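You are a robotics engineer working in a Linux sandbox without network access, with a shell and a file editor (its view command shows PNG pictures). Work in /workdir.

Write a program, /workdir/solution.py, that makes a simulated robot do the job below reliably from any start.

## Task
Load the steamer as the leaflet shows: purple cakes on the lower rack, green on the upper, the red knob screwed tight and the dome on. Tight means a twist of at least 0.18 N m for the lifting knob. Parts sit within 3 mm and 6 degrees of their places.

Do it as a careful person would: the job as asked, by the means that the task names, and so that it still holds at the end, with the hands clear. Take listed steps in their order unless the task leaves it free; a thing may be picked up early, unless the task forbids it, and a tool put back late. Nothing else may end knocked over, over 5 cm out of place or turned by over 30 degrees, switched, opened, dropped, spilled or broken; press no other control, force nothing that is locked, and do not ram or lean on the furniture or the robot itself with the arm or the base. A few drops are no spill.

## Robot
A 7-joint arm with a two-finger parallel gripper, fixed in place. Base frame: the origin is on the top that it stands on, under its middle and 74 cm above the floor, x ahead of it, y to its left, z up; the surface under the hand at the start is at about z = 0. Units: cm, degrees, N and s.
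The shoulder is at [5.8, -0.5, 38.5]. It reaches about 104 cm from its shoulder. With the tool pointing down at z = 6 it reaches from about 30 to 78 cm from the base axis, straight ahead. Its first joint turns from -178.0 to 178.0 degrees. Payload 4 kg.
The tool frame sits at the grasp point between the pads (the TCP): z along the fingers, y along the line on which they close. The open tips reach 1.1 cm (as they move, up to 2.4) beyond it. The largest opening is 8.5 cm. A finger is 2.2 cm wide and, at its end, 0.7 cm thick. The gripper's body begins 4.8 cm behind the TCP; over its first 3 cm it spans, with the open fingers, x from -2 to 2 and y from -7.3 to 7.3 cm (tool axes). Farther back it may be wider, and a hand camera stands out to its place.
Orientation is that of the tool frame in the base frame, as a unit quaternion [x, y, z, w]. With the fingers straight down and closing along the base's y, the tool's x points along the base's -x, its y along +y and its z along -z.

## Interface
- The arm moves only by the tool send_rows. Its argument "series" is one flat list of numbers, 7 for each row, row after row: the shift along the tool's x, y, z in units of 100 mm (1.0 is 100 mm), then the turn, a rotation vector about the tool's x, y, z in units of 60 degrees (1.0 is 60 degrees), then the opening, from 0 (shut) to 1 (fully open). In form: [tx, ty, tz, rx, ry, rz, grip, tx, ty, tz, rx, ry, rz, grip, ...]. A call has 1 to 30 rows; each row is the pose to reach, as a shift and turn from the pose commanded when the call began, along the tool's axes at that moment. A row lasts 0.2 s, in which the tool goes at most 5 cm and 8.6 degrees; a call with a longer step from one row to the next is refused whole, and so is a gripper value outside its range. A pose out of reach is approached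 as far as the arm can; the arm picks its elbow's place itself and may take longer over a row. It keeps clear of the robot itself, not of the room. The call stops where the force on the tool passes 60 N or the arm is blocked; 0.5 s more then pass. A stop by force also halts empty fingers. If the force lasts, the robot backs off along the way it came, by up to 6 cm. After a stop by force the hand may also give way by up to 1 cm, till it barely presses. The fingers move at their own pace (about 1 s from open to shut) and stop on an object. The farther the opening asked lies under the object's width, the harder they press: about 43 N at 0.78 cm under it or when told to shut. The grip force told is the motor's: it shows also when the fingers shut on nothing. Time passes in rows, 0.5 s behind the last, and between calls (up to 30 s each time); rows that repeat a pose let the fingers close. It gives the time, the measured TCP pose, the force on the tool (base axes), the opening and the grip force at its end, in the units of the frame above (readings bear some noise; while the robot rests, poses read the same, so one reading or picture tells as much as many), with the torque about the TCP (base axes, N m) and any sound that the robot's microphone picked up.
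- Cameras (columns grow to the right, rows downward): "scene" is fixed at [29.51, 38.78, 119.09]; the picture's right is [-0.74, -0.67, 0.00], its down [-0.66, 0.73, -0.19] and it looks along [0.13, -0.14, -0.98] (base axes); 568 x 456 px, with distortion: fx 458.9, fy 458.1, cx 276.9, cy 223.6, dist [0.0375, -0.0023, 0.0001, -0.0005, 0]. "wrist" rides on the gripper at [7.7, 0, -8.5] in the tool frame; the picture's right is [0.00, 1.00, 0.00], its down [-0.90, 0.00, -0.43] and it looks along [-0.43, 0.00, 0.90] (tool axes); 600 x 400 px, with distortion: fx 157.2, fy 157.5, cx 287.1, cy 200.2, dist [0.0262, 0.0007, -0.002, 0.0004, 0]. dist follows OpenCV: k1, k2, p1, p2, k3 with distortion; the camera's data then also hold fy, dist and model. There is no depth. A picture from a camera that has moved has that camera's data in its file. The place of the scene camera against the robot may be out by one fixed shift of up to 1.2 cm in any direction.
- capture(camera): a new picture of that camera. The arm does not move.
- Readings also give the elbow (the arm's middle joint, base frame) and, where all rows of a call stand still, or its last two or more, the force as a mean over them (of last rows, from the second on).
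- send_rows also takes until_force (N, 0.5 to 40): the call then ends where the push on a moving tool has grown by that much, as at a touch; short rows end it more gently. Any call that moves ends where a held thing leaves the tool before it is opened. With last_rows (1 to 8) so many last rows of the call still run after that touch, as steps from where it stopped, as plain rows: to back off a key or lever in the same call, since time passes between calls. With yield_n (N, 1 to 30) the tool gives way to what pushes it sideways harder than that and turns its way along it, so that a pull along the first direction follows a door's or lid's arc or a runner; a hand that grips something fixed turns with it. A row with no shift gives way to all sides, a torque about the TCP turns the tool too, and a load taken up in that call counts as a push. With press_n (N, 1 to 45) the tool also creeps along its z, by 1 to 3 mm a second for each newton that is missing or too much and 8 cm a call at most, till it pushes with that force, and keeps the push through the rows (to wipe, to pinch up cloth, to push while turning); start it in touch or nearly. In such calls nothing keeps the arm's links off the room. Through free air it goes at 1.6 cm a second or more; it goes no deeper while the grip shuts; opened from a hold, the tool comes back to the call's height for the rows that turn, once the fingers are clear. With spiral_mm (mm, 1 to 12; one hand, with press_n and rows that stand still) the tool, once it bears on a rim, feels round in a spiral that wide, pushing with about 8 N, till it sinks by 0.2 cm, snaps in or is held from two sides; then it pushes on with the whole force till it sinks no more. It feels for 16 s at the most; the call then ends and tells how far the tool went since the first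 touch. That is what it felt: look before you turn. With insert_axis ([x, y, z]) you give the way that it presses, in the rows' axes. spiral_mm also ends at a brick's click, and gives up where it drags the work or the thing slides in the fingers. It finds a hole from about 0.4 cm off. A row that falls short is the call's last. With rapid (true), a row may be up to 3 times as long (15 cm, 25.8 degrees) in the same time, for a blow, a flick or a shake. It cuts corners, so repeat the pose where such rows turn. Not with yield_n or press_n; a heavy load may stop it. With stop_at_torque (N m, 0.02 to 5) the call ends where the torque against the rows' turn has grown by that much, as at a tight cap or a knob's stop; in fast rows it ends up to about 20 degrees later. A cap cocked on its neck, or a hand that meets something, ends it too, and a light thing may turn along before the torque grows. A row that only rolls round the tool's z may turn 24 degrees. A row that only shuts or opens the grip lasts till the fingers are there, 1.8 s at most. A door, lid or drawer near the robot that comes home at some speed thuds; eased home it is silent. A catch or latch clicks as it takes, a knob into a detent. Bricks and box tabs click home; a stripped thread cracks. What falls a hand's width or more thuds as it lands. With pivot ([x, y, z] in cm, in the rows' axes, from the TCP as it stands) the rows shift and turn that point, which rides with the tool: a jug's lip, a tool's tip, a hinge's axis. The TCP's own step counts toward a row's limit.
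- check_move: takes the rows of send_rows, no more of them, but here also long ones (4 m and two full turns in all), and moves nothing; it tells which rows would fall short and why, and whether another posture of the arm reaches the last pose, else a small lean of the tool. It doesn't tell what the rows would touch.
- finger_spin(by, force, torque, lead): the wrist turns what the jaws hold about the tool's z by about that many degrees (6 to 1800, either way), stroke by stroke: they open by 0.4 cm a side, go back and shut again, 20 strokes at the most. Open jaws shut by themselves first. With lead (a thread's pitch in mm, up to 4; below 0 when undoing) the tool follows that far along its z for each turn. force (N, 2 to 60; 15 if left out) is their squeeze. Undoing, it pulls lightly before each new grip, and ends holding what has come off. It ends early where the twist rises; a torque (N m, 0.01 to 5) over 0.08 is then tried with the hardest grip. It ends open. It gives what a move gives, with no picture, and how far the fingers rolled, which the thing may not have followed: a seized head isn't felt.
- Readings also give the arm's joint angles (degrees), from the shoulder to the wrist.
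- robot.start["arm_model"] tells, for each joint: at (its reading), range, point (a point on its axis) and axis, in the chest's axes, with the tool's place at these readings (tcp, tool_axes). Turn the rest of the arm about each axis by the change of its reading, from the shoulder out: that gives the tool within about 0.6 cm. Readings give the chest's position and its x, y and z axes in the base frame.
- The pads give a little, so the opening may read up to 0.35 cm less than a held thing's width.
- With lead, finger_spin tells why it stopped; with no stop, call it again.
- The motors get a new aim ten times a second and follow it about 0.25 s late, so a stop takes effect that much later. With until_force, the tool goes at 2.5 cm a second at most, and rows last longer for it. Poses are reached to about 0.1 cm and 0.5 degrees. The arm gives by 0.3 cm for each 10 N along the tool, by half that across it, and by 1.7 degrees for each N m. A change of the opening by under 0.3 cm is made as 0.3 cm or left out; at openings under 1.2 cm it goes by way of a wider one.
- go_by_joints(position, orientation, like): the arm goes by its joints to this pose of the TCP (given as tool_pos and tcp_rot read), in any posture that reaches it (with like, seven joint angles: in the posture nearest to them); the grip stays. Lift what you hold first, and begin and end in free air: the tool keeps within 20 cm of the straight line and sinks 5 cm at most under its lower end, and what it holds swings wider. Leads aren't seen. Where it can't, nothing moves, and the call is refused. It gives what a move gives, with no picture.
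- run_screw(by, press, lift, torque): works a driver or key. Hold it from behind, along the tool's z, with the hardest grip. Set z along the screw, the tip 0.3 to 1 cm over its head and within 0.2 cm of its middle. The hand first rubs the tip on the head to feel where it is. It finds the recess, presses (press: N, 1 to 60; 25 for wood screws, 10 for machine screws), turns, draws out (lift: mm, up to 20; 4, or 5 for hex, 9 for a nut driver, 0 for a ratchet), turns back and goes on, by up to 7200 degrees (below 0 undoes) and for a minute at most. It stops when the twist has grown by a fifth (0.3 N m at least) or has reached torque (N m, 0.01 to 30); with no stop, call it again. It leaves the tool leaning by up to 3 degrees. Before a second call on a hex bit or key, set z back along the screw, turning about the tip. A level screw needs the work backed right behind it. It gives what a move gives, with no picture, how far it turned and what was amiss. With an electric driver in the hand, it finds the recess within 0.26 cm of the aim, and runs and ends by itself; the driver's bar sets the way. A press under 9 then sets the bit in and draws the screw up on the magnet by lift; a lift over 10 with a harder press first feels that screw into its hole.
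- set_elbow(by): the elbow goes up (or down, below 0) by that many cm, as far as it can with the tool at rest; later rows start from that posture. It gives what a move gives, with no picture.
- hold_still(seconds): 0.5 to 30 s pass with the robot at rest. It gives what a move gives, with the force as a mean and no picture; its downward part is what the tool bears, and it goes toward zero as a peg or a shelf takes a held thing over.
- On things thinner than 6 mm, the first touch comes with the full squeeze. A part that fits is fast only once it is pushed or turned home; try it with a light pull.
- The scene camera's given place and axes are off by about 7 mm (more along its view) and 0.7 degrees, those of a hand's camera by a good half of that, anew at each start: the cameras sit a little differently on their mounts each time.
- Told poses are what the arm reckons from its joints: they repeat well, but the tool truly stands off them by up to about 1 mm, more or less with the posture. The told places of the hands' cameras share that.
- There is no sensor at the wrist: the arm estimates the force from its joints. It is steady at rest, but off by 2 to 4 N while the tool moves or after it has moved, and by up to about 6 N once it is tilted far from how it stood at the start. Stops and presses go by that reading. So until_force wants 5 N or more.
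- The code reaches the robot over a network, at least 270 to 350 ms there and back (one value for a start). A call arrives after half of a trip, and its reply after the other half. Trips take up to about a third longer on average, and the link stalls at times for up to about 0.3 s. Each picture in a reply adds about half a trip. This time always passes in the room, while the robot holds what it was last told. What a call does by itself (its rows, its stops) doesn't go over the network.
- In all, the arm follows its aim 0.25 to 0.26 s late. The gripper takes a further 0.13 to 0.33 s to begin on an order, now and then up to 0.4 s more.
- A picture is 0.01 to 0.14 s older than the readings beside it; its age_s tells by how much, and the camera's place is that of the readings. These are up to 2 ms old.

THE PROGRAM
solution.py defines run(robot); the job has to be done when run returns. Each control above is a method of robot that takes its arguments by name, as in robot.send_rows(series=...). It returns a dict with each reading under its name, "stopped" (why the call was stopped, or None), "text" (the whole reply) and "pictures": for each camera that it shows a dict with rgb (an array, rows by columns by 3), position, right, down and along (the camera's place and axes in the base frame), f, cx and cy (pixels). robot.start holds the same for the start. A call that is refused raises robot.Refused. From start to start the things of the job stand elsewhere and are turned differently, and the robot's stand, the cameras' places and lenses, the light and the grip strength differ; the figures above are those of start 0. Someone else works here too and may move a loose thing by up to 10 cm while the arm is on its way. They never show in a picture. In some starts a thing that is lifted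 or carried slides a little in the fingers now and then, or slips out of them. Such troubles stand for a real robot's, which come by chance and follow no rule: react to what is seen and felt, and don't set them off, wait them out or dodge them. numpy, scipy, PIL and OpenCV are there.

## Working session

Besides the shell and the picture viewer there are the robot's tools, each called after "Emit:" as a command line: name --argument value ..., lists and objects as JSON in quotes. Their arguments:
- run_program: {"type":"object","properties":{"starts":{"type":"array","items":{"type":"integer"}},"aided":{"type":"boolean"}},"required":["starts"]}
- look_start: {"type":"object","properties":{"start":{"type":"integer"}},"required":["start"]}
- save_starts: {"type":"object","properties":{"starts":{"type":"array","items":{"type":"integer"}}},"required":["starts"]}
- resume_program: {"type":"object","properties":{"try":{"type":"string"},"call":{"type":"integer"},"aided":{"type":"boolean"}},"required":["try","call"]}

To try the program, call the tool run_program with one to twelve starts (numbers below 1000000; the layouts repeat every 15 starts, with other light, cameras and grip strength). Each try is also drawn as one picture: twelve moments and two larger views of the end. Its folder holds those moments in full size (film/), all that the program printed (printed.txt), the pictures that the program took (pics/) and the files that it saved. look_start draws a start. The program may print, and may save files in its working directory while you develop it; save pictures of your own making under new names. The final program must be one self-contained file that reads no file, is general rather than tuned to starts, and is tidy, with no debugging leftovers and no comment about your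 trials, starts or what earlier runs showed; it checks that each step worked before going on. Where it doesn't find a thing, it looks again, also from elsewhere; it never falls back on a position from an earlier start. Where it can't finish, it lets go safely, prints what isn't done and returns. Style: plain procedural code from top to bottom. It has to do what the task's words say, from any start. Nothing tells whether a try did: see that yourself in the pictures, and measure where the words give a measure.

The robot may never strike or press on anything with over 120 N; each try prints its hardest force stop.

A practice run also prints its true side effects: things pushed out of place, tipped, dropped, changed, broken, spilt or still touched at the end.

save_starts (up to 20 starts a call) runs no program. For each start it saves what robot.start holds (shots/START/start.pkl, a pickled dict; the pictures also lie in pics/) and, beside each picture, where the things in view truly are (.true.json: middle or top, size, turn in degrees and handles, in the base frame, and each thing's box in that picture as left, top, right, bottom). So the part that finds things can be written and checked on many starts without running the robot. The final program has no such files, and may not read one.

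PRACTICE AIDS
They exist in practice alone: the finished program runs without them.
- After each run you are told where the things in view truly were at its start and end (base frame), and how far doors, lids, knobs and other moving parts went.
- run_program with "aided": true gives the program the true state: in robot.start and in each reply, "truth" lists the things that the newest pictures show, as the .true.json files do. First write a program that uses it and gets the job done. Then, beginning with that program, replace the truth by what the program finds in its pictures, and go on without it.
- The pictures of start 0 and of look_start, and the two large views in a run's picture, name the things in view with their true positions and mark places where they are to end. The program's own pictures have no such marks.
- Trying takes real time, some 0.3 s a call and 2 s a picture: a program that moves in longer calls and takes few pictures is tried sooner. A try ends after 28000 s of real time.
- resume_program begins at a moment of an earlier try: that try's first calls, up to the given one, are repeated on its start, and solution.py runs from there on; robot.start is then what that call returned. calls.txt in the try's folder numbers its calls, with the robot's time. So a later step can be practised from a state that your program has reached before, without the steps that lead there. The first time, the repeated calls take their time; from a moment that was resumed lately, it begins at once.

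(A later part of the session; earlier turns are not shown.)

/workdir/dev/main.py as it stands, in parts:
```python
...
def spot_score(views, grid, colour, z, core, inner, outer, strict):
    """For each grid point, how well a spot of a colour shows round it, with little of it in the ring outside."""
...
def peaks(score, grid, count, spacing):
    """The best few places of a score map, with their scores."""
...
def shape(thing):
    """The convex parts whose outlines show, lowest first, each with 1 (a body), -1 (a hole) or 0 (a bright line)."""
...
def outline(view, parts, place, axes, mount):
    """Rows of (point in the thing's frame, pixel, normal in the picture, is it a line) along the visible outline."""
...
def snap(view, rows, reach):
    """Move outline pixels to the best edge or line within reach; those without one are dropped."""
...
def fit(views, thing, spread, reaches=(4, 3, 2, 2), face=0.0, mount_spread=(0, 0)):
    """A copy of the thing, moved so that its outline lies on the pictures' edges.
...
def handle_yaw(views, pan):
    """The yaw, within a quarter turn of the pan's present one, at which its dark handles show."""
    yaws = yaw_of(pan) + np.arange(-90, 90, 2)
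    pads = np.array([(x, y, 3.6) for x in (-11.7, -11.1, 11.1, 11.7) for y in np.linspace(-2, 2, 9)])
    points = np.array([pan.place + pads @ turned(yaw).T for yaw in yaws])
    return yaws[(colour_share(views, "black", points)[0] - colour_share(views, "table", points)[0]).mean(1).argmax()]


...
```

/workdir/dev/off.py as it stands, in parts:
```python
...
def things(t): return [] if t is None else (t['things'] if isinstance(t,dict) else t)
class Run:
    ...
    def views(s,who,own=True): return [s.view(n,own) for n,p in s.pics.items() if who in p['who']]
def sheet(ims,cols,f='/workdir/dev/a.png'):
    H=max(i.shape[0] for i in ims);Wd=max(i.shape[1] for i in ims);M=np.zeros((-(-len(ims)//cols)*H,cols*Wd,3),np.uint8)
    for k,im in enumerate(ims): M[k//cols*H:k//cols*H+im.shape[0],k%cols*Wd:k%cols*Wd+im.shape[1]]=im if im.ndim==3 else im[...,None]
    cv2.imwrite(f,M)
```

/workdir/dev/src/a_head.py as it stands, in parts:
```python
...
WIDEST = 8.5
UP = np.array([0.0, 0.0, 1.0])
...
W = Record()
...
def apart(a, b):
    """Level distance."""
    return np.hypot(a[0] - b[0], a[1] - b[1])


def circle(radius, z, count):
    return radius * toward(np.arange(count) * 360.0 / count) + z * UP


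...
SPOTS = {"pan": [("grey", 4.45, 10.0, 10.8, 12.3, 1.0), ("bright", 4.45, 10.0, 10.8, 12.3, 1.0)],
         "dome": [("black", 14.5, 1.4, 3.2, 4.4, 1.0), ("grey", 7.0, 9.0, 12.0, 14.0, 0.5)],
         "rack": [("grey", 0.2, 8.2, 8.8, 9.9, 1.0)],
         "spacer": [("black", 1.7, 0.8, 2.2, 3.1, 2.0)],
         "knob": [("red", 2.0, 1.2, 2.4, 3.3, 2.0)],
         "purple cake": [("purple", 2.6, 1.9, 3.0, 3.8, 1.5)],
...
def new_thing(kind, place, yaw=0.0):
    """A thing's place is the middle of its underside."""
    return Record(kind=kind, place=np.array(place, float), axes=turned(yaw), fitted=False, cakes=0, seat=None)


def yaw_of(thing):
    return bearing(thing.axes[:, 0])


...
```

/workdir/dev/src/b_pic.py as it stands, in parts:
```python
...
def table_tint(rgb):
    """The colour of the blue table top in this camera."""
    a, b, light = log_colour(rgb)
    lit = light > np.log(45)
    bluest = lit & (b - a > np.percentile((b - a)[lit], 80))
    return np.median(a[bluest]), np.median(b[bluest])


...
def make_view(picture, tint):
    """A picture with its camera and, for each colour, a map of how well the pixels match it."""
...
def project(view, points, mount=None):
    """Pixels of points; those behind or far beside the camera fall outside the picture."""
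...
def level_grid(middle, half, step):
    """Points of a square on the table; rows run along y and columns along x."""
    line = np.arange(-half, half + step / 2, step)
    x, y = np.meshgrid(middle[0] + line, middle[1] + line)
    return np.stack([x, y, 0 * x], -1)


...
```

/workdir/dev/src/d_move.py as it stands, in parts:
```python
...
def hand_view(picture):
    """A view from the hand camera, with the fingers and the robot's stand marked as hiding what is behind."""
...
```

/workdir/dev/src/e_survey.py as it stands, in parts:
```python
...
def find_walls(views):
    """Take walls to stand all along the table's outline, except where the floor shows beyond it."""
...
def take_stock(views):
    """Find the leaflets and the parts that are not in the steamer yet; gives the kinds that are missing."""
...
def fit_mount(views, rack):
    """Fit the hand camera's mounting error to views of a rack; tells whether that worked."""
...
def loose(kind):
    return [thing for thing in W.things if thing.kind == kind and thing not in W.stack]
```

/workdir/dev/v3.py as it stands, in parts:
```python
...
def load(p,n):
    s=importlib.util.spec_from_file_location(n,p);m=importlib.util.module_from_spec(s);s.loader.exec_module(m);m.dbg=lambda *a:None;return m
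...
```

Emit:
run_program --starts '[200,201,202,203,204,205,206,207,208,209,210,211]' --aided false

```text
start 200: the program ran to its end; ended at 1150 s after 518 calls; force stops 0; side effects: none; picture: runs/036_start200/film.png
truly, at the start (base frame, cm): spacer tube middle [33.4, 17.5, 1.6], turned 35.0 degrees; steaming rack middle [49.7, 36.8, 1.2], turned 107.0 degrees; purple cake cup middle [25.1, 1.9, 1.9], turned -159.0 degrees; purple cake cup middle [39.1, -9.9, 1.9], turned -85.0 degrees; purple cake cup middle [78.6, 36.3, 1.9], turned -43.0 degrees; purple cake cup middle [34.5, -2.2, 1.9], turned 18.0 degrees; purple cake cup middle [46.5, 17.5, 1.9], turned -147.0 degrees; spacer tube middle [41.5, 22.0, 1.6], turned -114.0 degrees; steaming rack middle [76.9, 16.2, 1.2], turned -132.0 degrees; green cake cup middle [62.9, 21.0, 1.9], turned 135.0 degrees; green cake cup middle [67.8, 40.7, 1.9], turned 129.0 degrees; green cake cup middle [39.7, 13.5, 1.9], turned -38.0 degrees; green cake cup middle [23.4, -25.1, 1.9], turned 136.0 degrees; green cake cup middle [102.6, 14.7, 1.9], turned -73.0 degrees; glass dome middle [47.0, -29.1, 7.6], turned -1.0 degrees; lifting knob middle [35.3, 7.9, 1.2], turned -58.0 degrees
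truly, at the end (base frame, cm): steaming rack middle [55.8, 3.5, 11.2], turned 45.0 degrees; purple cake cup middle [55.0, 9.2, 5.3], turned -132.0 degrees; steaming rack middle [56.0, 3.7, 5.8], turned -135.0 degrees; green cake cup middle [58.4, 8.6, 10.7], turned 44.0 degrees; green cake cup middle [61.4, 2.6, 10.7], turned 42.0 degrees; green cake cup middle [50.8, 1.1, 10.7], turned -134.0 degrees; green cake cup middle [52.0, 7.6, 10.7], turned -136.0 degrees; green cake cup middle [56.7, -1.9, 10.7], turned -137.0 degrees; glass dome middle [56.0, 3.6, 11.0], turned 39.0 degrees; lifting knob middle [55.9, 3.6, 13.6], turned -117.0 degrees; steamer pan middle [55.9, 3.6, 6.7], turned -135.0 degrees; leaflet middle [81.8, -9.8, 13.3], turned -135.0 degrees
The steamer is loaded.

start 201: the program ran to its end; ended at 1062 s after 487 calls; force stops 0; side effects: none; picture: runs/036_start201/film.png
truly, at the start (base frame, cm): spacer tube middle [39.8, -21.3, 1.6], turned -52.0 degrees; steaming rack middle [57.6, -25.2, 1.2], turned 178.0 degrees; purple cake cup middle [3.1, -26.0, 1.9], turned 85.0 degrees; purple cake cup middle [18.0, -22.0, 1.9], turned 115.0 degrees; purple cake cup middle [69.7, -41.5, 1.9], turned 158.0 degrees; purple cake cup middle [26.5, -12.1, 1.9], turned -111.0 degrees; purple cake cup middle [9.7, -30.3, 1.9], turned -2.0 degrees; spacer tube middle [33.0, -17.1, 1.6], turned -126.0 degrees; steaming rack middle [55.6, -44.8, 1.2], turned -180.0 degrees; green cake cup middle [49.9, -10.0, 1.9], turned 30.0 degrees; green cake cup middle [69.8, -49.4, 1.9], turned 21.0 degrees; green cake cup middle [-4.0, -24.8, 1.9], turned 12.0 degrees; green cake cup middle [10.0, -37.5, 1.9], turned 119.0 degrees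; green cake cup middle [64.8, -11.4, 1.9], turned 10.0 degrees; glass dome middle [-1.0, -54.0, 7.6], turned -1.0 degrees; lifting knob middle [16.2, -48.4, 1.2], turned -88.0 degrees
truly, at the end (base frame, cm): steaming rack middle [32.1, -37.1, 11.2], turned 144.0 degrees; purple cake cup middle [35.3, -32.5, 5.3], turned 179.0 degrees; steaming rack middle [32.1, -37.0, 5.8], turned 180.0 degrees; green cake cup middle [28.7, -41.5, 10.7], turned 1.0 degrees; green cake cup middle [26.7, -35.3, 10.7], turned -1.0 degrees; green cake cup middle [37.4, -35.4, 10.7], turned -2.0 degrees; green cake cup middle [32.1, -31.4, 10.7], turned 179.0 degrees; green cake cup middle [35.2, -41.6, 10.7], turned -1.0 degrees; glass dome middle [32.1, -37.0, 11.0], turned 42.0 degrees; lifting knob middle [32.0, -37.0, 13.6], turned -121.0 degrees; steamer pan middle [32.0, -37.0, 6.7], turned 179.0 degrees; leaflet middle [41.0, -64.7, 13.3], turned -180.0 degrees
The steamer is loaded.

start 202: the program ran to its end; ended at 1234 s after 554 calls; force stops 0; side effects: none; picture: runs/036_start202/film.png
truly, at the start (base frame, cm): spacer tube middle [39.5, 13.4, 1.6], turned 124.0 degrees; steaming rack middle [53.6, 27.0, 1.2], turned -146.0 degrees; purple cake cup middle [18.7, -1.0, 1.9], turned -108.0 degrees; purple cake cup middle [26.8, -19.9, 1.9], turned -91.0 degrees; purple cake cup middle [71.2, 31.8, 1.9], turned 102.0 degrees; purple cake cup middle [26.3, 11.2, 1.9], turned 138.0 degrees; purple cake cup middle [38.2, -18.8, 1.9], turned 35.0 degrees; spacer tube middle [31.6, 2.0, 1.6], turned 176.0 degrees; steaming rack middle [69.8, 7.7, 1.2], turned -133.0 degrees; green cake cup middle [50.8, 47.0, 1.9], turned -60.0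 degrees; green cake cup middle [85.3, 11.7, 1.9], turned 118.0 degrees; green cake cup middle [31.0, -11.4, 1.9], turned -75.0 degrees; green cake cup middle [25.2, -40.2, 1.9], turned -98.0 degrees; green cake cup middle [78.1, 23.4, 1.9], turned 153.0 degrees; glass dome middle [44.8, -34.3, 7.6], turned -135.0 degrees; lifting knob middle [37.1, 8.6, 1.2], turned 166.0 degrees
truly, at the end (base frame, cm): steaming rack middle [48.8, -3.4, 11.2], turned -171.0 degrees; purple cake cup middle [47.7, 2.1, 5.3], turned 44.0 degrees; steaming rack middle [48.8, -3.4, 5.8], turned -134.0 degrees; green cake cup middle [54.3, -4.3, 10.7], turned -134.0 degrees; green cake cup middle [49.6, -9.0, 10.7], turned 45.0 degrees; green cake cup middle [44.7, 0.5, 10.7], turned -135.0 degrees; green cake cup middle [43.8, -6.0, 10.7], turned 44.0 degrees; green cake cup middle [51.4, 1.5, 10.7], turned 44.0 degrees; glass dome middle [48.9, -3.5, 11.0], turned -98.0 degrees; steamer pan middle [48.8, -3.5, 6.7], turned -135.0 degrees; leaflet middle [75.7, -15.9, 13.3], turned -135.0 degrees
Trouble: the fingers did not get hold of the rack.
The steamer is loaded.

start 203: the program ran to its end; ended at 1058 s after 471 calls; force stops 0; side effects: none; picture: runs/036_start203/film.png
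truly, at the start (base frame, cm): spacer tube middle [21.8, -33.8, 1.6], turned -168.0 degrees; steaming rack middle [22.5, 7.6, 1.2], turned -2.0 degrees; purple cake cup middle [20.2, -40.9, 1.9], turned 157.0 degrees; purple cake cup middle [42.8, -61.8, 1.9], turned -4.0 degrees; purple cake cup middle [59.9, 23.1, 1.9], turned -158.0 degrees; purple cake cup middle [19.0, -13.3, 1.9], turned -133.0 degrees; purple cake cup middle [37.4, -45.9, 1.9], turned 158.0 degrees; spacer tube middle [50.6, -9.8, 1.6], turned -67.0 degrees; steaming rack middle [44.8, 5.6, 1.2], turned -90.0 degrees; green cake cup middle [21.5, 23.8, 1.9], turned -5.0 degrees; green cake cup middle [51.0, 22.6, 1.9], turned -41.0 degrees; green cake cup middle [20.1, -50.9, 1.9], turned 7.0 degrees; green cake cup middle [27.1, -52.8, 1.9], turned 3.0 degrees; green cake cup middle [32.0, 22.1, 1.9], turned -137.0 degrees; glass dome middle [53.9, -42.4, 7.6], turned -90.0 degrees; lifting knob middle [33.3, -37.3, 1.2], turned 63.0 degrees
truly, at the end (base frame, cm): steaming rack middle [37.0, -17.9, 11.2], turned -55.0 degrees; purple cake cup middle [32.5, -14.7, 5.3], turned 91.0 degrees; purple cake cup middle [38.8, -12.7, 5.3], turned -91.0 degrees; purple cake cup middle [32.4, -21.3, 5.3], turned -91.0 degrees; steaming rack middle [37.1, -18.0, 5.8], turned -163.0 degrees; green cake cup middle [41.6, -21.4, 10.7], turned -91.0 degrees; green cake cup middle [31.4, -17.9, 10.7], turned -90.0 degrees; green cake cup middle [35.2, -23.3, 10.7], turned 90.0 degrees; green cake cup middle [35.4, -12.6, 10.7], turned 91.0 degrees; green cake cup middle [41.6, -14.7, 10.7], turned 89.0 degrees; glass dome middle [37.0, -18.0, 11.0], turned -79.0 degrees; lifting knob middle [37.0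, -18.0, 13.6], turned 33.0 degrees; steamer pan middle [37.0, -18.0, 6.7], turned -90.0 degrees; leaflet middle [64.9, -7.1, 13.3], turned -91.0 degrees
The steamer is loaded.

start 204: the program ran to its end; ended at 1435 s after 685 calls; force stops 0; side effects: none; picture: runs/036_start204/film.png
truly, at the start (base frame, cm): spacer tube middle [44.1, 29.1, 1.6], turned 20.0 degrees; steaming rack middle [63.6, 29.4, 1.2], turned -135.0 degrees; purple cake cup middle [41.5, -6.9, 1.9], turned -143.0 degrees; purple cake cup middle [31.8, -1.7, 1.9], turned -72.0 degrees; purple cake cup middle [51.0, 21.7, 1.9], turned 76.0 degrees; purple cake cup middle [40.4, 9.3, 1.9], turned 155.0 degrees; purple cake cup middle [39.5, 18.6, 1.9], turned 55.0 degrees; spacer tube middle [23.7, 12.2, 1.6], turned -23.0 degrees; steaming rack middle [77.6, 15.6, 1.2], turned -137.0 degrees; green cake cup middle [59.7, 49.0, 1.9], turned -2.0 degrees; green cake cup middle [74.8, 38.3, 1.9], turned -130.0 degrees; green cake cup middle [25.5, -8.8, 1.9], turned -9.0 degrees; green cake cup middle [21.0, -20.5, 1.9], turned -90.0 degrees; green cake cup middle [87.7, 26.3, 1.9], turned 80.0 degrees; glass dome middle [46.1, -29.8, 7.6], turned -52.0 degrees; lifting knob middle [46.3, 15.4, 1.2], turned -77.0 degrees
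truly, at the end (base frame, cm): steaming rack middle [55.9, 3.6, 5.8], turned -135.0 degrees; purple cake cup middle [55.0, 9.1, 5.3], turned -134.0 degrees; steaming rack middle [55.9, 3.6, 11.2], turned -99.0 degrees; green cake cup middle [56.8, -2.0, 10.7], turned 45.0 degrees; green cake cup middle [61.4, 2.7, 10.7], turned -135.0 degrees; green cake cup middle [58.4, 8.5, 10.7], turned 46.0 degrees; green cake cup middle [51.9, 7.4, 10.7], turned 46.0 degrees; green cake cup middle [51.0, 0.9, 10.7], turned 45.0 degrees; glass dome middle [56.0, 3.6, 11.0], turned -10.0 degrees; steamer pan middle [55.9, 3.6, 6.7], turned -135.0 degrees; leaflet middle [81.8, -9.6, 13.3], turned -135.0 degrees
Trouble: the rack slipped out of the fingers.
Trouble: the spacer slipped out of the fingers.
The steamer is loaded.

start 205: the program ran to its end; ended at 1170 s after 557 calls; force stops 0; side effects: none; picture: runs/036_start205/film.png
truly, at the start (base frame, cm): spacer tube middle [47.6, -17.9, 1.6], turned 54.0 degrees; steaming rack middle [60.3, -12.9, 1.2], turned 177.0 degrees; purple cake cup middle [19.6, -23.2, 1.9], turned 164.0 degrees; purple cake cup middle [28.3, -20.6, 1.9], turned -27.0 degrees; purple cake cup middle [80.0, -27.6, 1.9], turned -175.0 degrees; purple cake cup middle [36.2, -14.7, 1.9], turned -85.0 degrees; purple cake cup middle [20.8, -34.5, 1.9], turned 35.0 degrees; spacer tube middle [78.9, -15.5, 1.6], turned -90.0 degrees; steaming rack middle [66.8, -41.4, 1.2], turned 175.0 degrees; green cake cup middle [74.9, -2.8, 1.9], turned -38.0 degrees; green cake cup middle [81.9, -37.1, 1.9], turned 128.0 degrees; green cake cup middle [11.9, -25.5, 1.9], turned -89.0 degrees; green cake cup middle [3.0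, -23.4, 1.9], turned -142.0 degrees; green cake cup middle [84.7, -14.5, 1.9], turned 167.0 degrees; glass dome middle [12.5, -53.8, 7.6], turned -129.0 degrees; lifting knob middle [4.1, -31.3, 1.2], turned 8.0 degrees
truly, at the end (base frame, cm): steaming rack middle [42.0, -37.0, 11.2], turned 143.0 degrees; purple cake cup middle [45.3, -32.4, 5.3], turned 1.0 degrees; steaming rack middle [41.9, -37.0, 5.8], turned 35.0 degrees; green cake cup middle [36.7, -35.1, 10.7], turned -2.0 degrees; green cake cup middle [38.6, -41.4, 10.7], turned -1.0 degrees; green cake cup middle [42.0, -31.4, 10.7], turned -1.0 degrees; green cake cup middle [47.3, -35.2, 10.7], turned -180.0 degrees; green cake cup middle [45.2, -41.5, 10.7], turned 180.0 degrees; glass dome middle [42.1, -36.9, 11.0], turned -92.0 degrees; steamer pan middle [42.0, -37.0, 6.7], turned 180.0 degrees; leaflet middle [53.8, -64.6, 13.3], turned 179.0 degrees
The steamer is loaded.

start 206: the program ran to its end; ended at 1161 s after 516 calls; force stops 0; side effects: none; picture: runs/036_start206/film.png
truly, at the start (base frame, cm): spacer tube middle [32.4, 14.4, 1.6], turned -87.0 degrees; steaming rack middle [57.0, 21.7, 1.2], turned -135.0 degrees; purple cake cup middle [25.0, 1.3, 1.9], turned 130.0 degrees; purple cake cup middle [30.3, -26.5, 1.9], turned 123.0 degrees; purple cake cup middle [65.9, 44.5, 1.9], turned -97.0 degrees; purple cake cup middle [24.7, -21.0, 1.9], turned -85.0 degrees; purple cake cup middle [35.4, -18.8, 1.9], turned 68.0 degrees; spacer tube middle [37.5, 23.7, 1.6], turned -136.0 degrees; steaming rack middle [71.0, 7.7, 1.2], turned -135.0 degrees; green cake cup middle [44.0, 41.8, 1.9], turned 63.0 degrees; green cake cup middle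 [71.3, 27.5, 1.9], turned 116.0 degrees; green cake cup middle [13.6, -24.5, 1.9], turned -116.0 degrees; green cake cup middle [20.2, -33.8, 1.9], turned 46.0 degrees; green cake cup middle [95.1, 5.4, 1.9], turned -171.0 degrees; glass dome middle [43.3, -33.9, 7.6], turned -132.0 degrees; lifting knob middle [47.8, 29.8, 1.2], turned -55.0 degrees
truly, at the end (base frame, cm): steaming rack middle [48.8, -3.5, 11.2], turned -173.0 degrees; purple cake cup middle [48.0, 2.0, 5.3], turned 44.0 degrees; steaming rack middle [48.8, -3.4, 5.8], turned -136.0 degrees; green cake cup middle [45.0, 0.6, 10.7], turned 42.0 degrees; green cake cup middle [51.4, 1.3, 10.7], turned 43.0 degrees; green cake cup middle [43.7, -5.9, 10.7], turned -137.0 degrees; green cake cup middle [54.3, -4.6, 10.7], turned 44.0 degrees; green cake cup middle [49.6, -9.1, 10.7], turned -135.0 degrees; glass dome middle [48.9, -3.6, 11.0], turned -94.0 degrees; steamer pan middle [48.8, -3.5, 6.7], turned -135.0 degrees; leaflet middle [74.7, -16.7, 13.3], turned -135.0 degrees
The steamer is loaded.

start 207: the program ran to its end; ended at 1184 s after 542 calls; force stops 0; side effects: none; picture: runs/036_start207/film.png
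truly, at the start (base frame, cm): spacer tube middle [43.6, 10.4, 1.6], turned -165.0 degrees; steaming rack middle [56.7, 20.0, 1.2], turned -135.0 degrees; purple cake cup middle [24.2, -3.3, 1.9], turned -136.0 degrees; purple cake cup middle [26.2, -18.1, 1.9], turned -102.0 degrees; purple cake cup middle [75.1, 27.8, 1.9], turned -102.0 degrees; purple cake cup middle [33.4, 10.6, 1.9], turned -142.0 degrees; purple cake cup middle [14.2, -24.0, 1.9], turned 36.0 degrees; spacer tube middle [38.5, 15.6, 1.6], turned -3.0 degrees; steaming rack middle [71.0, 7.7, 1.2], turned -135.0 degrees; green cake cup middle [67.9, 38.3, 1.9], turned -68.0 degrees; green cake cup middle [87.1, 12.2, 1.9], turned -51.0 degrees; green cake cup middle [14.7, -5.9, 1.9], turned -23.0 degrees; green cake cup middle [20.9, -33.4, 1.9], turned 47.0 degrees; green cake cup middle [41.6, 37.1, 1.9], turned 22.0 degrees; glass dome middle [38.2, -27.6, 7.6], turned -135.0 degrees; lifting knob middle [32.3, -14.8, 1.2], turned -37.0 degrees
truly, at the end (base frame, cm): steaming rack middle [48.9, -3.5, 11.2], turned -171.0 degrees; purple cake cup middle [53.7, -0.9, 5.3], turned 44.0 degrees; purple cake cup middle [47.8, 2.0, 5.3], turned -132.0 degrees; purple cake cup middle [43.2, -2.7, 5.3], turned 45.0 degrees; steaming rack middle [48.8, -3.4, 5.8], turned -134.0 degrees; green cake cup middle [49.8, -9.1, 10.7], turned -137.0 degrees; green cake cup middle [54.3, -4.3, 10.7], turned -136.0 degrees; green cake cup middle [51.3, 1.6, 10.7], turned 47.0 degrees; green cake cup middle [43.9, -6.1, 10.7], turned 45.0 degrees; green cake cup middle [44.8, 0.4, 10.7], turned 46.0 degrees; glass dome middle [48.8, -3.6, 11.0], turned -100.0 degrees; lifting knob middle [48.8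, -3.5, 13.6], turned -175.0 degrees; steamer pan middle [48.8, -3.5, 6.7], turned -135.0 degrees; leaflet middle [74.7, -16.7, 13.3], turned -135.0 degrees
The steamer is loaded.

start 208: the program ran to its end; ended at 1133 s after 520 calls; force stops 0; side effects: none; picture: runs/036_start208/film.png
truly, at the start (base frame, cm): spacer tube middle [43.8, 12.5, 1.6], turned 139.0 degrees; steaming rack middle [47.0, 34.4, 1.2], turned -44.0 degrees; purple cake cup middle [25.8, -4.9, 1.9], turned -146.0 degrees; purple cake cup middle [26.7, -16.2, 1.9], turned 48.0 degrees; purple cake cup middle [62.3, 39.8, 1.9], turned -34.0 degrees; purple cake cup middle [31.2, 18.6, 1.9], turned -81.0 degrees; purple cake cup middle [32.1, -8.8, 1.9], turned 38.0 degrees; spacer tube middle [35.3, 13.8, 1.6], turned 72.0 degrees; steaming rack middle [74.5, 11.2, 1.2], turned -135.0 degrees; green cake cup middle [62.8, 29.6, 1.9], turned -127.0 degrees; green cake cup middle [90.5, 17.5, 1.9], turned -138.0 degrees; green cake cup middle [17.4, -12.6, 1.9], turned -68.0 degrees; green cake cup middle [17.9, -25.5, 1.9], turned -57.0 degrees; green cake cup middle [81.4, 24.9, 1.9], turned 47.0 degrees; glass dome middle [41.8, -27.8, 7.6], turned -179.0 degrees; lifting knob middle [33.6, 3.5, 1.2], turned 89.0 degrees
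truly, at the end (base frame, cm): steaming rack middle [52.3, 0.1, 11.2], turned -100.0 degrees; purple cake cup middle [51.4, 5.5, 5.3], turned 48.0 degrees; steaming rack middle [52.4, 0.0, 5.8], turned -135.0 degrees; green cake cup middle [55.0, 5.0, 10.7], turned -134.0 degrees; green cake cup middle [48.4, 4.0, 10.7], turned -137.0 degrees; green cake cup middle [47.3, -2.4, 10.7], turned 44.0 degrees; green cake cup middle [53.2, -5.5, 10.7], turned 46.0 degrees; green cake cup middle [57.9, -1.0, 10.7], turned 44.0 degrees; glass dome middle [52.4, 0.0, 11.0], turned -147.0 degrees; steamer pan middle [52.3, 0.0, 6.7], turned -135.0 degrees; leaflet middle [81.3, -10.0, 13.3], turned -135.0 degrees
The steamer is loaded.

start 209: the program ran to its end; ended at 1220 s after 560 calls; force stops 0; side effects: none; picture: runs/036_start209/film.png
truly, at the start (base frame, cm): spacer tube middle [41.7, 16.6, 1.6], turned 27.0 degrees; steaming rack middle [50.8, 36.4, 1.2], turned -38.0 degrees; purple cake cup middle [28.6, 0.6, 1.9], turned 173.0 degrees; purple cake cup middle [40.4, -16.5, 1.9], turned -119.0 degrees; purple cake cup middle [66.5, 44.9, 1.9], turned -91.0 degrees; purple cake cup middle [35.3, -10.2, 1.9], turned -108.0 degrees; purple cake cup middle [32.9, 10.2, 1.9], turned -95.0 degrees; spacer tube middle [60.8, -11.5, 1.6], turned 166.0 degrees; steaming rack middle [74.5, 11.2, 1.2], turned -135.0 degrees; green cake cup middle [69.0, 28.3, 1.9], turned -112.0 degrees; green cake cup middle [77.8, 26.3, 1.9], turned -151.0 degrees; green cake cup middle [23.0, -13.8, 1.9], turned -13.0 degrees; green cake cup middle [16.8, -23.3, 1.9], turned 129.0 degrees; green cake cup middle [60.6, 25.0, 1.9], turned 104.0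 degrees; glass dome middle [47.3, -30.5, 7.6], turned -131.0 degrees; lifting knob middle [37.0, 21.7, 1.2], turned -94.0 degrees
truly, at the end (base frame, cm): steaming rack middle [52.3, 0.1, 11.2], turned -100.0 degrees; purple cake cup middle [46.8, 1.0, 5.3], turned -137.0 degrees; purple cake cup middle [51.5, 5.5, 5.3], turned -135.0 degrees; steaming rack middle [52.4, 0.0, 5.8], turned -136.0 degrees; green cake cup middle [57.8, -1.0, 10.7], turned -136.0 degrees; green cake cup middle [48.5, 4.1, 10.7], turned -135.0 degrees; green cake cup middle [47.3, -2.5, 10.7], turned 45.0 degrees; green cake cup middle [53.1, -5.6, 10.7], turned -137.0 degrees; green cake cup middle [54.9, 4.9, 10.7], turned 44.0 degrees; glass dome middle [52.4, -0.1, 11.0], turned -99.0 degrees; lifting knob middle [52.3, 0.0, 13.6], turned -176.0 degrees; steamer pan middle [52.3, 0.0, 6.7], turned -135.0 degrees; leaflet middle [77.8, -13.7, 13.3], turned -135.0 degrees
Trouble: the fingers did not get hold of the spacer.
Trouble: the rack slipped out of the fingers.
The steamer is loaded.

start 210: the program ran to its end; ended at 1260 s after 584 calls; force stops 0; side effects: none; picture: runs/036_start210/film.png
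truly, at the start (base frame, cm): spacer tube middle [44.9, 20.1, 1.6], turned 22.0 degrees; steaming rack middle [60.5, 30.6, 1.2], turned -132.0 degrees; purple cake cup middle [35.0, 24.5, 1.9], turned 173.0 degrees; purple cake cup middle [30.2, 9.6, 1.9], turned -36.0 degrees; purple cake cup middle [82.8, 41.2, 1.9], turned 161.0 degrees; purple cake cup middle [33.2, 0.7, 1.9], turned 55.0 degrees; purple cake cup middle [24.3, -24.3, 1.9], turned 102.0 degrees; spacer tube middle [64.9, 0.6, 1.6], turned 74.0 degrees; steaming rack middle [74.5, 18.3, 1.2], turned -135.0 degrees; green cake cup middle [38.4, 37.6, 1.9], turned 73.0 degrees; green cake cup middle [97.1, 18.4, 1.9], turned 28.0 degrees; green cake cup middle [20.6, 4.3, 1.9], turned -157.0 degrees; green cake cup middle [28.6, -11.7, 1.9], turned -52.0 degrees; green cake cup middle [86.7, 27.6, 1.9], turned 59.0 degrees; glass dome middle [44.5, -20.6, 7.6], turned -130.0 degrees; lifting knob middle [39.5, 17.8, 1.2], turned -143.0 degrees
truly, at the end (base frame, cm): steaming rack middle [52.5, 7.1, 11.2], turned -171.0 degrees; purple cake cup middle [51.5, 12.7, 5.3], turned 46.0 degrees; steaming rack middle [52.4, 7.2, 5.8], turned -135.0 degrees; green cake cup middle [58.0, 6.2, 10.7], turned 45.0 degrees; green cake cup middle [53.2, 1.5, 10.7], turned 41.0 degrees; green cake cup middle [47.3, 4.5, 10.7], turned -136.0 degrees; green cake cup middle [54.9, 12.1, 10.7], turned 45.0 degrees; green cake cup middle [48.4, 11.0, 10.7], turned 45.0 degrees; glass dome middle [52.5, 7.2, 11.0], turned -94.0 degrees; lifting knob middle [52.3, 7.1, 13.6], turned 150.0 degrees; steamer pan middle [52.3, 7.1, 6.7], turned -135.0 degrees; leaflet middle [78.3, -6.1, 13.3], turned -135.0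 degrees
Trouble: the green cake is not where it was.
The steamer is loaded.

start 211: the program ran to its end; ended at 2660 s after 1329 calls; force stops 0; side effects: none; picture: runs/036_start211/film.png
truly, at the start (base frame, cm): spacer tube middle [57.2, -11.4, 1.6], turned -143.0 degrees; steaming rack middle [67.2, -25.3, 1.2], turned 178.0 degrees; purple cake cup middle [30.9, -21.1, 1.9], turned 166.0 degrees; purple cake cup middle [12.7, -23.3, 1.9], turned -98.0 degrees; purple cake cup middle [83.2, -32.7, 1.9], turned -95.0 degrees; purple cake cup middle [49.5, -20.0, 1.9], turned 2.0 degrees; purple cake cup middle [39.8, -9.3, 1.9], turned 44.0 degrees; spacer tube middle [18.3, -21.5, 1.6], turned -174.0 degrees; steaming rack middle [66.0, -44.1, 1.2], turned 179.0 degrees; green cake cup middle [75.8, -7.8, 1.9], turned -163.0 degrees; green cake cup middle [82.6, -52.4, 1.9], turned -115.0 degrees; green cake cup middle [23.7, -18.1, 1.9], turned -179.0 degrees; green cake cup middle [0.4, -32.7, 1.9], turned 0.0 degrees; green cake cup middle [81.6, -44.4, 1.9], turned -91.0 degrees; glass dome middle [14.9, -52.0, 7.6], turned 148.0 degrees; lifting knob middle [46.6, -14.2, 1.2], turned -84.0 degrees
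truly, at the end (base frame, cm): steaming rack middle [42.1, -37.1, 11.2], turned 143.0 degrees; purple cake cup middle [45.3, -32.6, 5.3], turned 0.0 degrees; steaming rack middle [42.1, -37.0, 5.8], turned 180.0 degrees; green cake cup middle [45.3, -41.6, 10.7], turned -180.0 degrees; green cake cup middle [36.7, -35.3, 10.7], turned -178.0 degrees; green cake cup middle [42.1, -31.4, 10.7], turned -180.0 degrees; green cake cup middle [47.3, -35.4, 10.7], turned 0.0 degrees; green cake cup middle [38.7, -41.5, 10.7], turned 178.0 degrees; glass dome middle [42.1, -37.1, 11.0], turned -174.0 degrees; steamer pan middle [42.0, -37.0, 6.7], turned 180.0 degrees; leaflet middle [51.0, -64.7, 13.3], turned 180.0 degrees
Trouble: no pan is to be seen.
Trouble: the pan cannot be measured.
Trouble: the pan cannot be measured.
Trouble: the pan cannot be measured.
Trouble: the pan cannot be measured.
Trouble: the pan cannot be measured.
The steamer is loaded.
```

View /workdir/runs/036_start211/film.png

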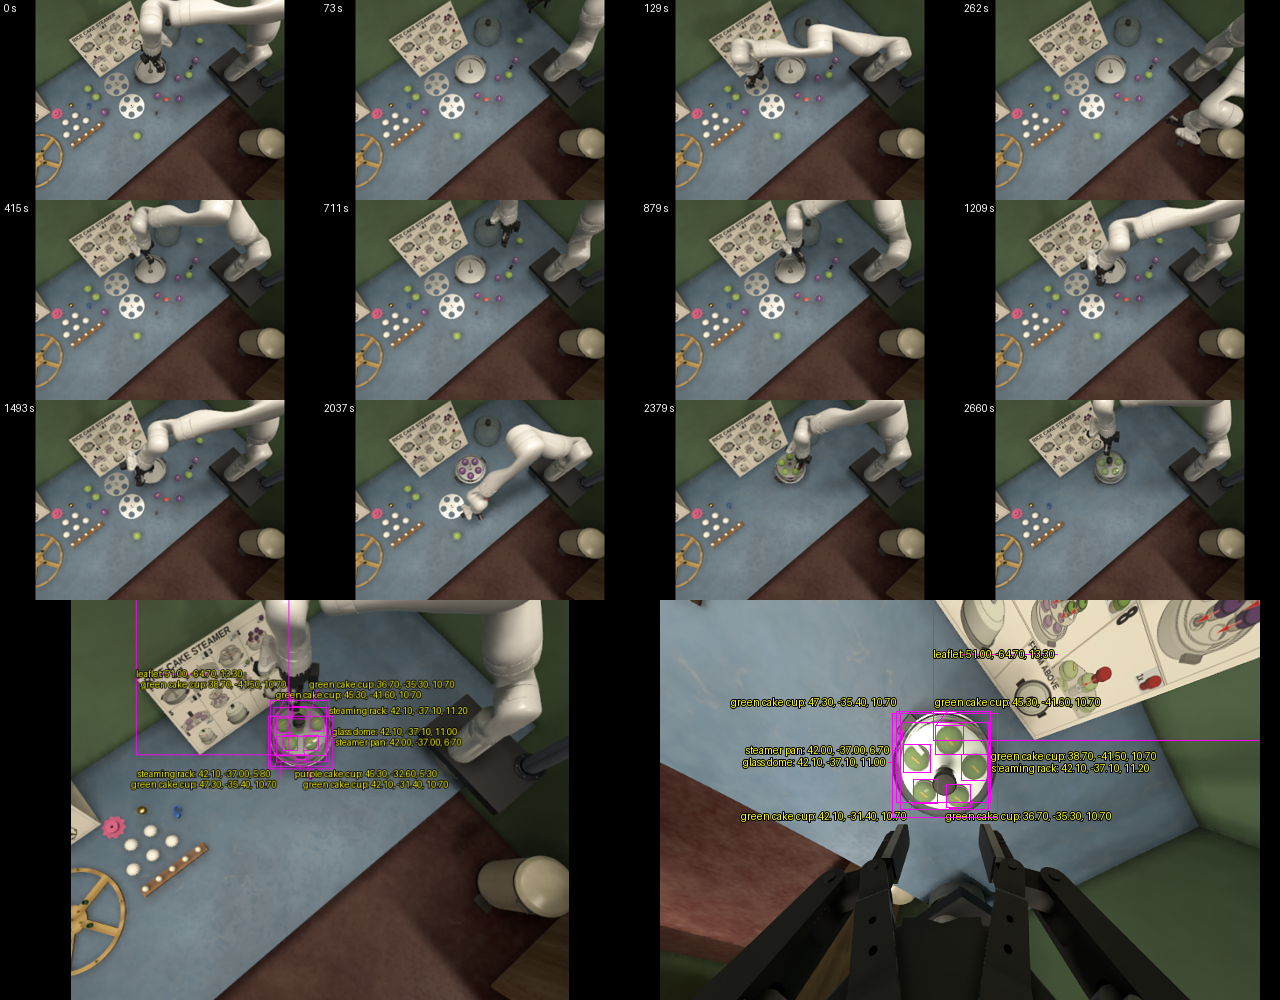

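```bash
cd /workdir/runs/036_start211; ls; ls pics | head -8; ls pics | wc -l; cat pics/$(ls pics | grep json | sed -n 4p); echo; sed -n '1,12p' calls.txt | cut -c1-250; cat ../036_start201/pics/000_wrist.json
```

```text
calls.txt
film
film.png
pics
printed.txt
solution.py
000_scene.json
000_scene.png
000_wrist.json
000_wrist.png
016_wrist.json
016_wrist.png
020_wrist.json
020_wrist.png
698
{"position": [47.93, 0.05, 38.08], "right": [0.0007, -1.0, 0.0054], "down": [-0.8169, 0.0026, 0.5768], "along": [-0.5768, -0.0049, -0.8169], "f": 157.2, "cx": 287.1, "cy": 200.2, "fy": 157.5, "dist": [0.0262, 0.0007, -0.002, 0.0004, 0], "model": "radial", "age_s": 0.033}
1 1.1 s send_rows
2 3.0 s send_rows
3 4.8 s send_rows
4 6.7 s send_rows
5 8.5 s send_rows
6 10.6 s send_rows
7 12.3 s send_rows
8 14.2 s send_rows
9 16.0 s send_rows
10 17.8 s send_rows
11 19.7 s send_rows
12 21.5 s send_rows
{"position": [26.52, -34.32, 43.04], "right": [0.0001, 1.0, -0.0004], "down": [0.9021, 0.0002, 0.4316], "along": [0.4316, -0.0004, -0.9021], "f": 157.2, "cx": 287.1, "cy": 200.2, "fy": 157.5, "dist": [0.0262, 0.0007, -0.002, 0.0004, 0], "model": "radial", "age_s": 0.023}
```

```bash
cd /workdir/dev; cat > ua.py <<'E'
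from off import *
_a=np.arctan2(0.4316,0.9021);CAM=np.c_[[0,1,0],[-np.cos(_a),0,-np.sin(_a)],[-np.sin(_a),0,np.cos(_a)]]
class U:
    "offline views of a try that has no log"
    def __init__(s,d):
        s.d=d=glob.glob(f'/workdir/runs/{d}*')[0]
        s.ns=sorted(int(os.path.basename(f).split('_')[0]) for f in glob.glob(d+'/pics/*_wrist.png'))
    def pic(s,n,cam='wrist'):
        f=f'{s.d}/pics/{n:03d}_{cam}';j=json.load(open(f+'.json'));j['rgb']=cv2.imread(f+'.png')[:,:,::-1].copy();return j
    def view(s,n,gap=8.53):
        p=s.pic(n);A=Rotation.from_matrix(np.c_[p['right'],p['down'],p['along']]).as_matrix()@CAM.T
        W.reading={'tool_pos':np.array(p['position'])-A@[7.7,0,-8.5],'tcp_rot':Rotation.from_matrix(A).as_quat(),'finger_gap':gap,'joint angles':[0]*7}
        v=hand_view(p);v.rgb=p['rgb'];v.n=n;return v
    def begin(s):
        W.opening,W.held,W.fallen=WIDEST,None,None;W.mount,W.clutter=np.zeros(6),np.zeros((0,4));W.things,W.stack,W.doubted,W.leaflets=[],[],[],[]
        sc=s.pic(0,'scene');W.tint=table_tint(s.pic(0)['rgb'][:220]);W.views=[make_view(sc,table_tint(sc['rgb'])),s.view(0)];W.views[0].rgb=sc['rgb']
E
cat > v4.py <<'E'
from ua import *
u=U('036_start211');u.begin();print(W.tint)
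print([(n,*np.round(u.view(n).hand[[0,1,2,4]]).astype(int).tolist()) for n in u.ns[:62]])
E
python3 v4.py
```

```text
(np.float32(-0.07875538), np.float32(0.04416728))
[(0, 47, -28, 35, 0), (16, 24, 10, 31, -10), (20, 39, 0, 31, -10), (24, 35, -17, 31, -10), (26, 23, -29, 31, -10), (29, 6, -33, 31, -10), (31, -11, -29, 31, -10), (34, 6, -58, 31, 20), (36, 35, -50, 31, 20), (39, 56, -29, 31, 20), (41, 64, 0, 31, 20), (46, 38, 8, 31, -10), (51, 38, -9, 31, -10), (54, 29, -23, 31, -10), (56, 15, -32, 31, -10), (59, -2, -32, 31, -10), (62, -9, -56, 31, 20), (65, 21, -56, 31, 20), (67, 47, -41, 31, 20), (70, 62, -15, 31, 20), (75, 62, 15, 31, 20), (89, 65, -39, 14, 0), (93, 63, -38, 7, 0), (97, 64, -39, 18, 0), (100, 63, -41, 8, 0), (104, 63, -44, 13, 0), (107, 60, -43, 7, 0), (111, 62, -44, 14, 0), (128, 24, 10, 31, -10), (131, 39, 0, 31, -10), (134, 35, -16, 31, -10), (137, 23, -29, 31, -10), (139, 6, -33, 31, -10), (142, -11, -29, 31, -10), (145, 6, -58, 31, 20), (147, 35, -50, 31, 21), (149, 56, -29, 31, 20), (151, 64, 0, 31, 20), (157, 38, 9, 31, -10), (161, 38, -9, 31, -10), (163, 29, -23, 31, -10), (165, 15, -32, 31, -10), (168, -3, -32, 31, -10), (171, -9, -56, 31, 20), (173, 21, -56, 31, 20), (175, 47, -41, 31, 20), (178, 62, -15, 31, 20), (183, 62, 15, 31, 20), (189, 24, 10, 31, -10), (192, 39, 0, 31, -10), (195, 35, -17, 31, -10), (197, 22, -29, 31, -10), (200, 6, -33, 31, -10), (203, -10, -29, 31, -10), (205, 6, -58, 31, 20), (207, 35, -50, 31, 20), (211, 56, -29, 31, 20), (213, 64, 0, 31, 20), (218, 70, -24, 14, 0), (221, 68, -23, 7, 0), (224, 64, -22, 18, 0), (227, 63, -24, 8, 0)]
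```

```bash
cd /workdir/dev; cat > v4.py <<'E'
from ua import *
u=U('036_start211');u.begin()
V=[u.view(n) for n in u.ns[1:21]];find_walls(W.views+V)
print(take_stock(V[:10]),[(t.kind,t.place) for t in W.things[:4]]);print([(l.place,yaw_of(l),l.quality) for l in W.leaflets])
print(take_stock(V),[(t.kind,t.place) for t in W.things[:4]]);print([(l.place,yaw_of(l),l.quality) for l in W.leaflets])
grid=level_grid((42,-37),30,0.5)
for sp in SPOTS['pan']: print(sp[0],peaks(spot_score(V,grid,*sp),grid,3,15))
ims=[]
for v in (V[2],V[3],V[8],V[12]): ims+=[v.rgb[:,:,::-1]]+[(v.colours[c]*255).astype(np.uint8) for c in ('grey','bright')]
sheet([cv2.resize(i,(450,300)) for i in ims],3)
E
python3 v4.py
```

```text
[] [('pan', array([ 41.63, -36.1 ,   0.  ])), ('dome', array([ 16.03, -49.74,   0.  ])), ('rack', array([ 66.05, -43.45,   0.  ])), ('rack', array([ 67.1, -24.7,   0. ]))]
[(array([ 51.02, -55.17,   0.  ]), np.float64(-89.95563022110274), np.float64(0.8683168316831683))]
['pan', 'rack'] [('dome', array([ 14.98, -52.36,   0.  ])), ('rack', array([ 66.07, -43.44,   0.  ])), ('purple cake', array([ 13.15, -23.12,   0.  ])), ('purple cake', array([ 31.07, -20.63,   0.  ]))]
[(array([ 51.  , -55.23,   0.  ]), np.float64(-89.90915018959045), np.float64(0.8940381366159788))]
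grey [(array([ 41.44, -36.17,   0.  ]), 0.5447153247971888), (array([ 15.53, -50.72,   0.  ]), 0.34228274019596866), (array([ 37.34, -62.41,   0.  ]), 0.2810634877903591)]
bright [(array([ 42.04, -36.39,   0.  ]), 0.3247698730160792), (array([ 38.16, -61.27,   0.  ]), 0.2459663746952739), (array([ 66.35, -59.7 ,   0.  ]), 0.18166726345566933)]
```

View /workdir/dev/a.png

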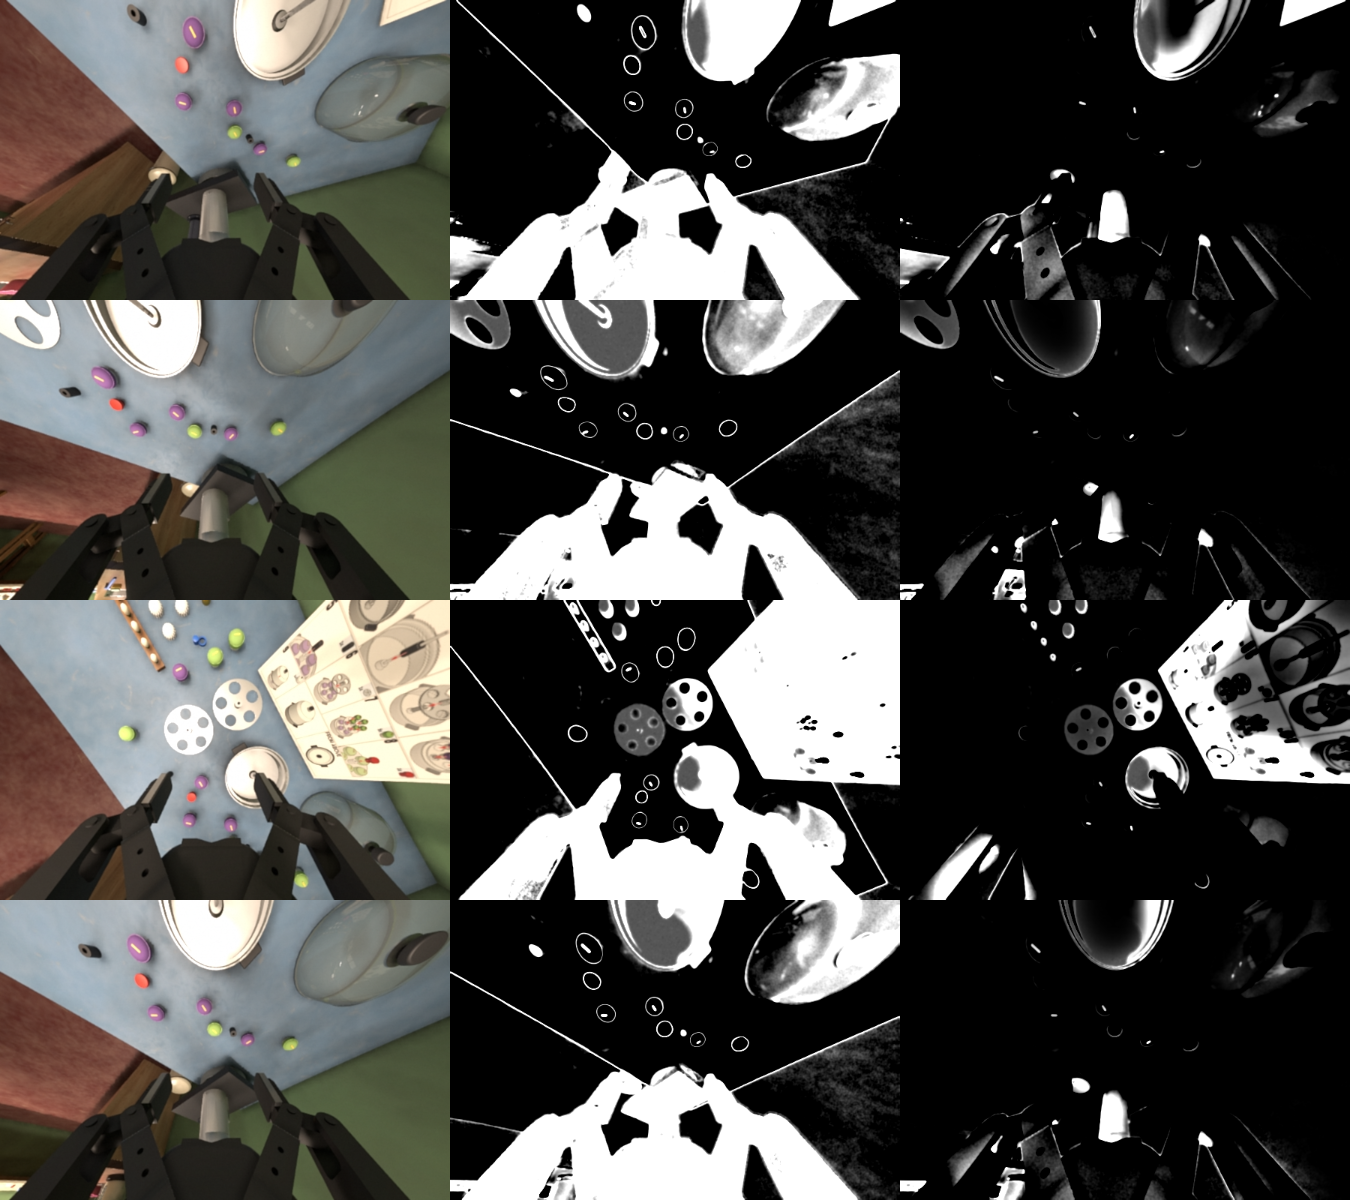

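```bash
cd /workdir/dev; cat > v5.py <<'E'
from ua import *
u=U('036_start211');u.begin()
H=[(n,u.view(n).hand) for n in u.ns[:290]]
print([(n,*np.round(h[[0,1,2]]).astype(int).tolist()) for n,h in H if 18.2<h[2]<28 and n<900])
E
python3 v5.py
```

```text
[(244, 46, -37, 18), (246, 42, -33, 18), (250, 38, -37, 18), (253, 42, -41, 18), (260, 46, -37, 18), (262, 42, -33, 18), (265, 38, -37, 18), (268, 42, -41, 18), (275, 46, -37, 18), (277, 42, -33, 18), (281, 38, -37, 18), (284, 42, -41, 19), (378, 46, -37, 18), (380, 42, -33, 18), (384, 38, -37, 18), (387, 41, -41, 18), (393, 46, -37, 18), (395, 42, -33, 18), (399, 38, -37, 18), (402, 42, -41, 18), (408, 46, -37, 18), (410, 42, -33, 18), (414, 38, -37, 18), (417, 42, -41, 18), (509, 46, -37, 18), (511, 42, -33, 18), (514, 38, -37, 18), (517, 42, -41, 18), (523, 46, -37, 19), (525, 42, -33, 18), (529, 38, -37, 18), (532, 42, -41, 18), (538, 46, -37, 19), (540, 42, -33, 18), (543, 38, -37, 18), (546, 42, -41, 19), (639, 46, -37, 18), (642, 42, -33, 18), (645, 38, -37, 18), (648, 42, -41, 18), (654, 46, -37, 18), (656, 42, -33, 18), (659, 38, -37, 18), (662, 42, -41, 18), (669, 46, -37, 18), (671, 42, -33, 18), (674, 38, -37, 18), (677, 41, -41, 18), (767, 46, -37, 18), (769, 42, -33, 18), (773, 38, -37, 18), (776, 41, -41, 18), (783, 46, -37, 18), (785, 42, -33, 18), (788, 38, -37, 18), (791, 42, -41, 18), (797, 46, -37, 18), (799, 42, -33, 18), (802, 38, -37, 18), (805, 41, -41, 18), (895, 46, -37, 18), (897, 42, -33, 18)]
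```

```bash
cd /workdir/dev; cat > v5.py <<'E'
from ua import *
u=U('036_start211');u.begin();main.dbg=print
V=[u.view(n) for n in u.ns[1:21]];find_walls(W.views+V);take_stock(V[:10])
C=[u.view(n) for n in (89,93,97,100,104,107,111)];print(fit_mount(C,min(loose('rack'),key=lambda r:apart(r.place,C[0].hand))))
R=[u.view(n) for n in (244,246,250,253)]
pan=new_thing('pan',(41.6,-36.1,0),180)
f=fit(R,pan,(1,1,0,0,0,0),(8,6,4));print(f.place,f.quality)
f=fit(R,new_thing('pan',f.place,handle_yaw(R,f)),(1,1,0,0,0,3));print(f.place,yaw_of(f),f.quality)
ims=[]
for v in R:
    im=cv2.resize(v.rgb[:,:,::-1],None,fx=3,fy=3,interpolation=cv2.INTER_CUBIC).copy()
    rows=outline(v,shape(f),f.place,f.axes,None)
    for r in rows[::2]: cv2.circle(im,tuple(np.round(r[3:5]*3+1).astype(int)),1,(0,0,255),-1)
    for r in snap(v,rows,2)[::2]: cv2.circle(im,tuple(np.round(r[3:5]*3+1).astype(int)),1,(0,255,0),-1)
    c=(project(v,f.place+4*UP)*3).astype(int);im=cv2.copyMakeBorder(im,400,400,400,400,0);ims.append(im[c[1]+60:c[1]+740,c[0]+60:c[0]+740])
sheet(ims,2)
E
python3 v5.py
```

```text
calibrate 7 [ 65.95 -44.11   0.  ] [ 0.18 -0.17 -0.17  0.17  0.52 -0.03] 0.959192171559442
True
[ 41.81 -37.23   0.  ] 0.4232902033271719
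[ 41.83 -37.32   0.  ] -179.92503315981094 0.4363076923076923
```

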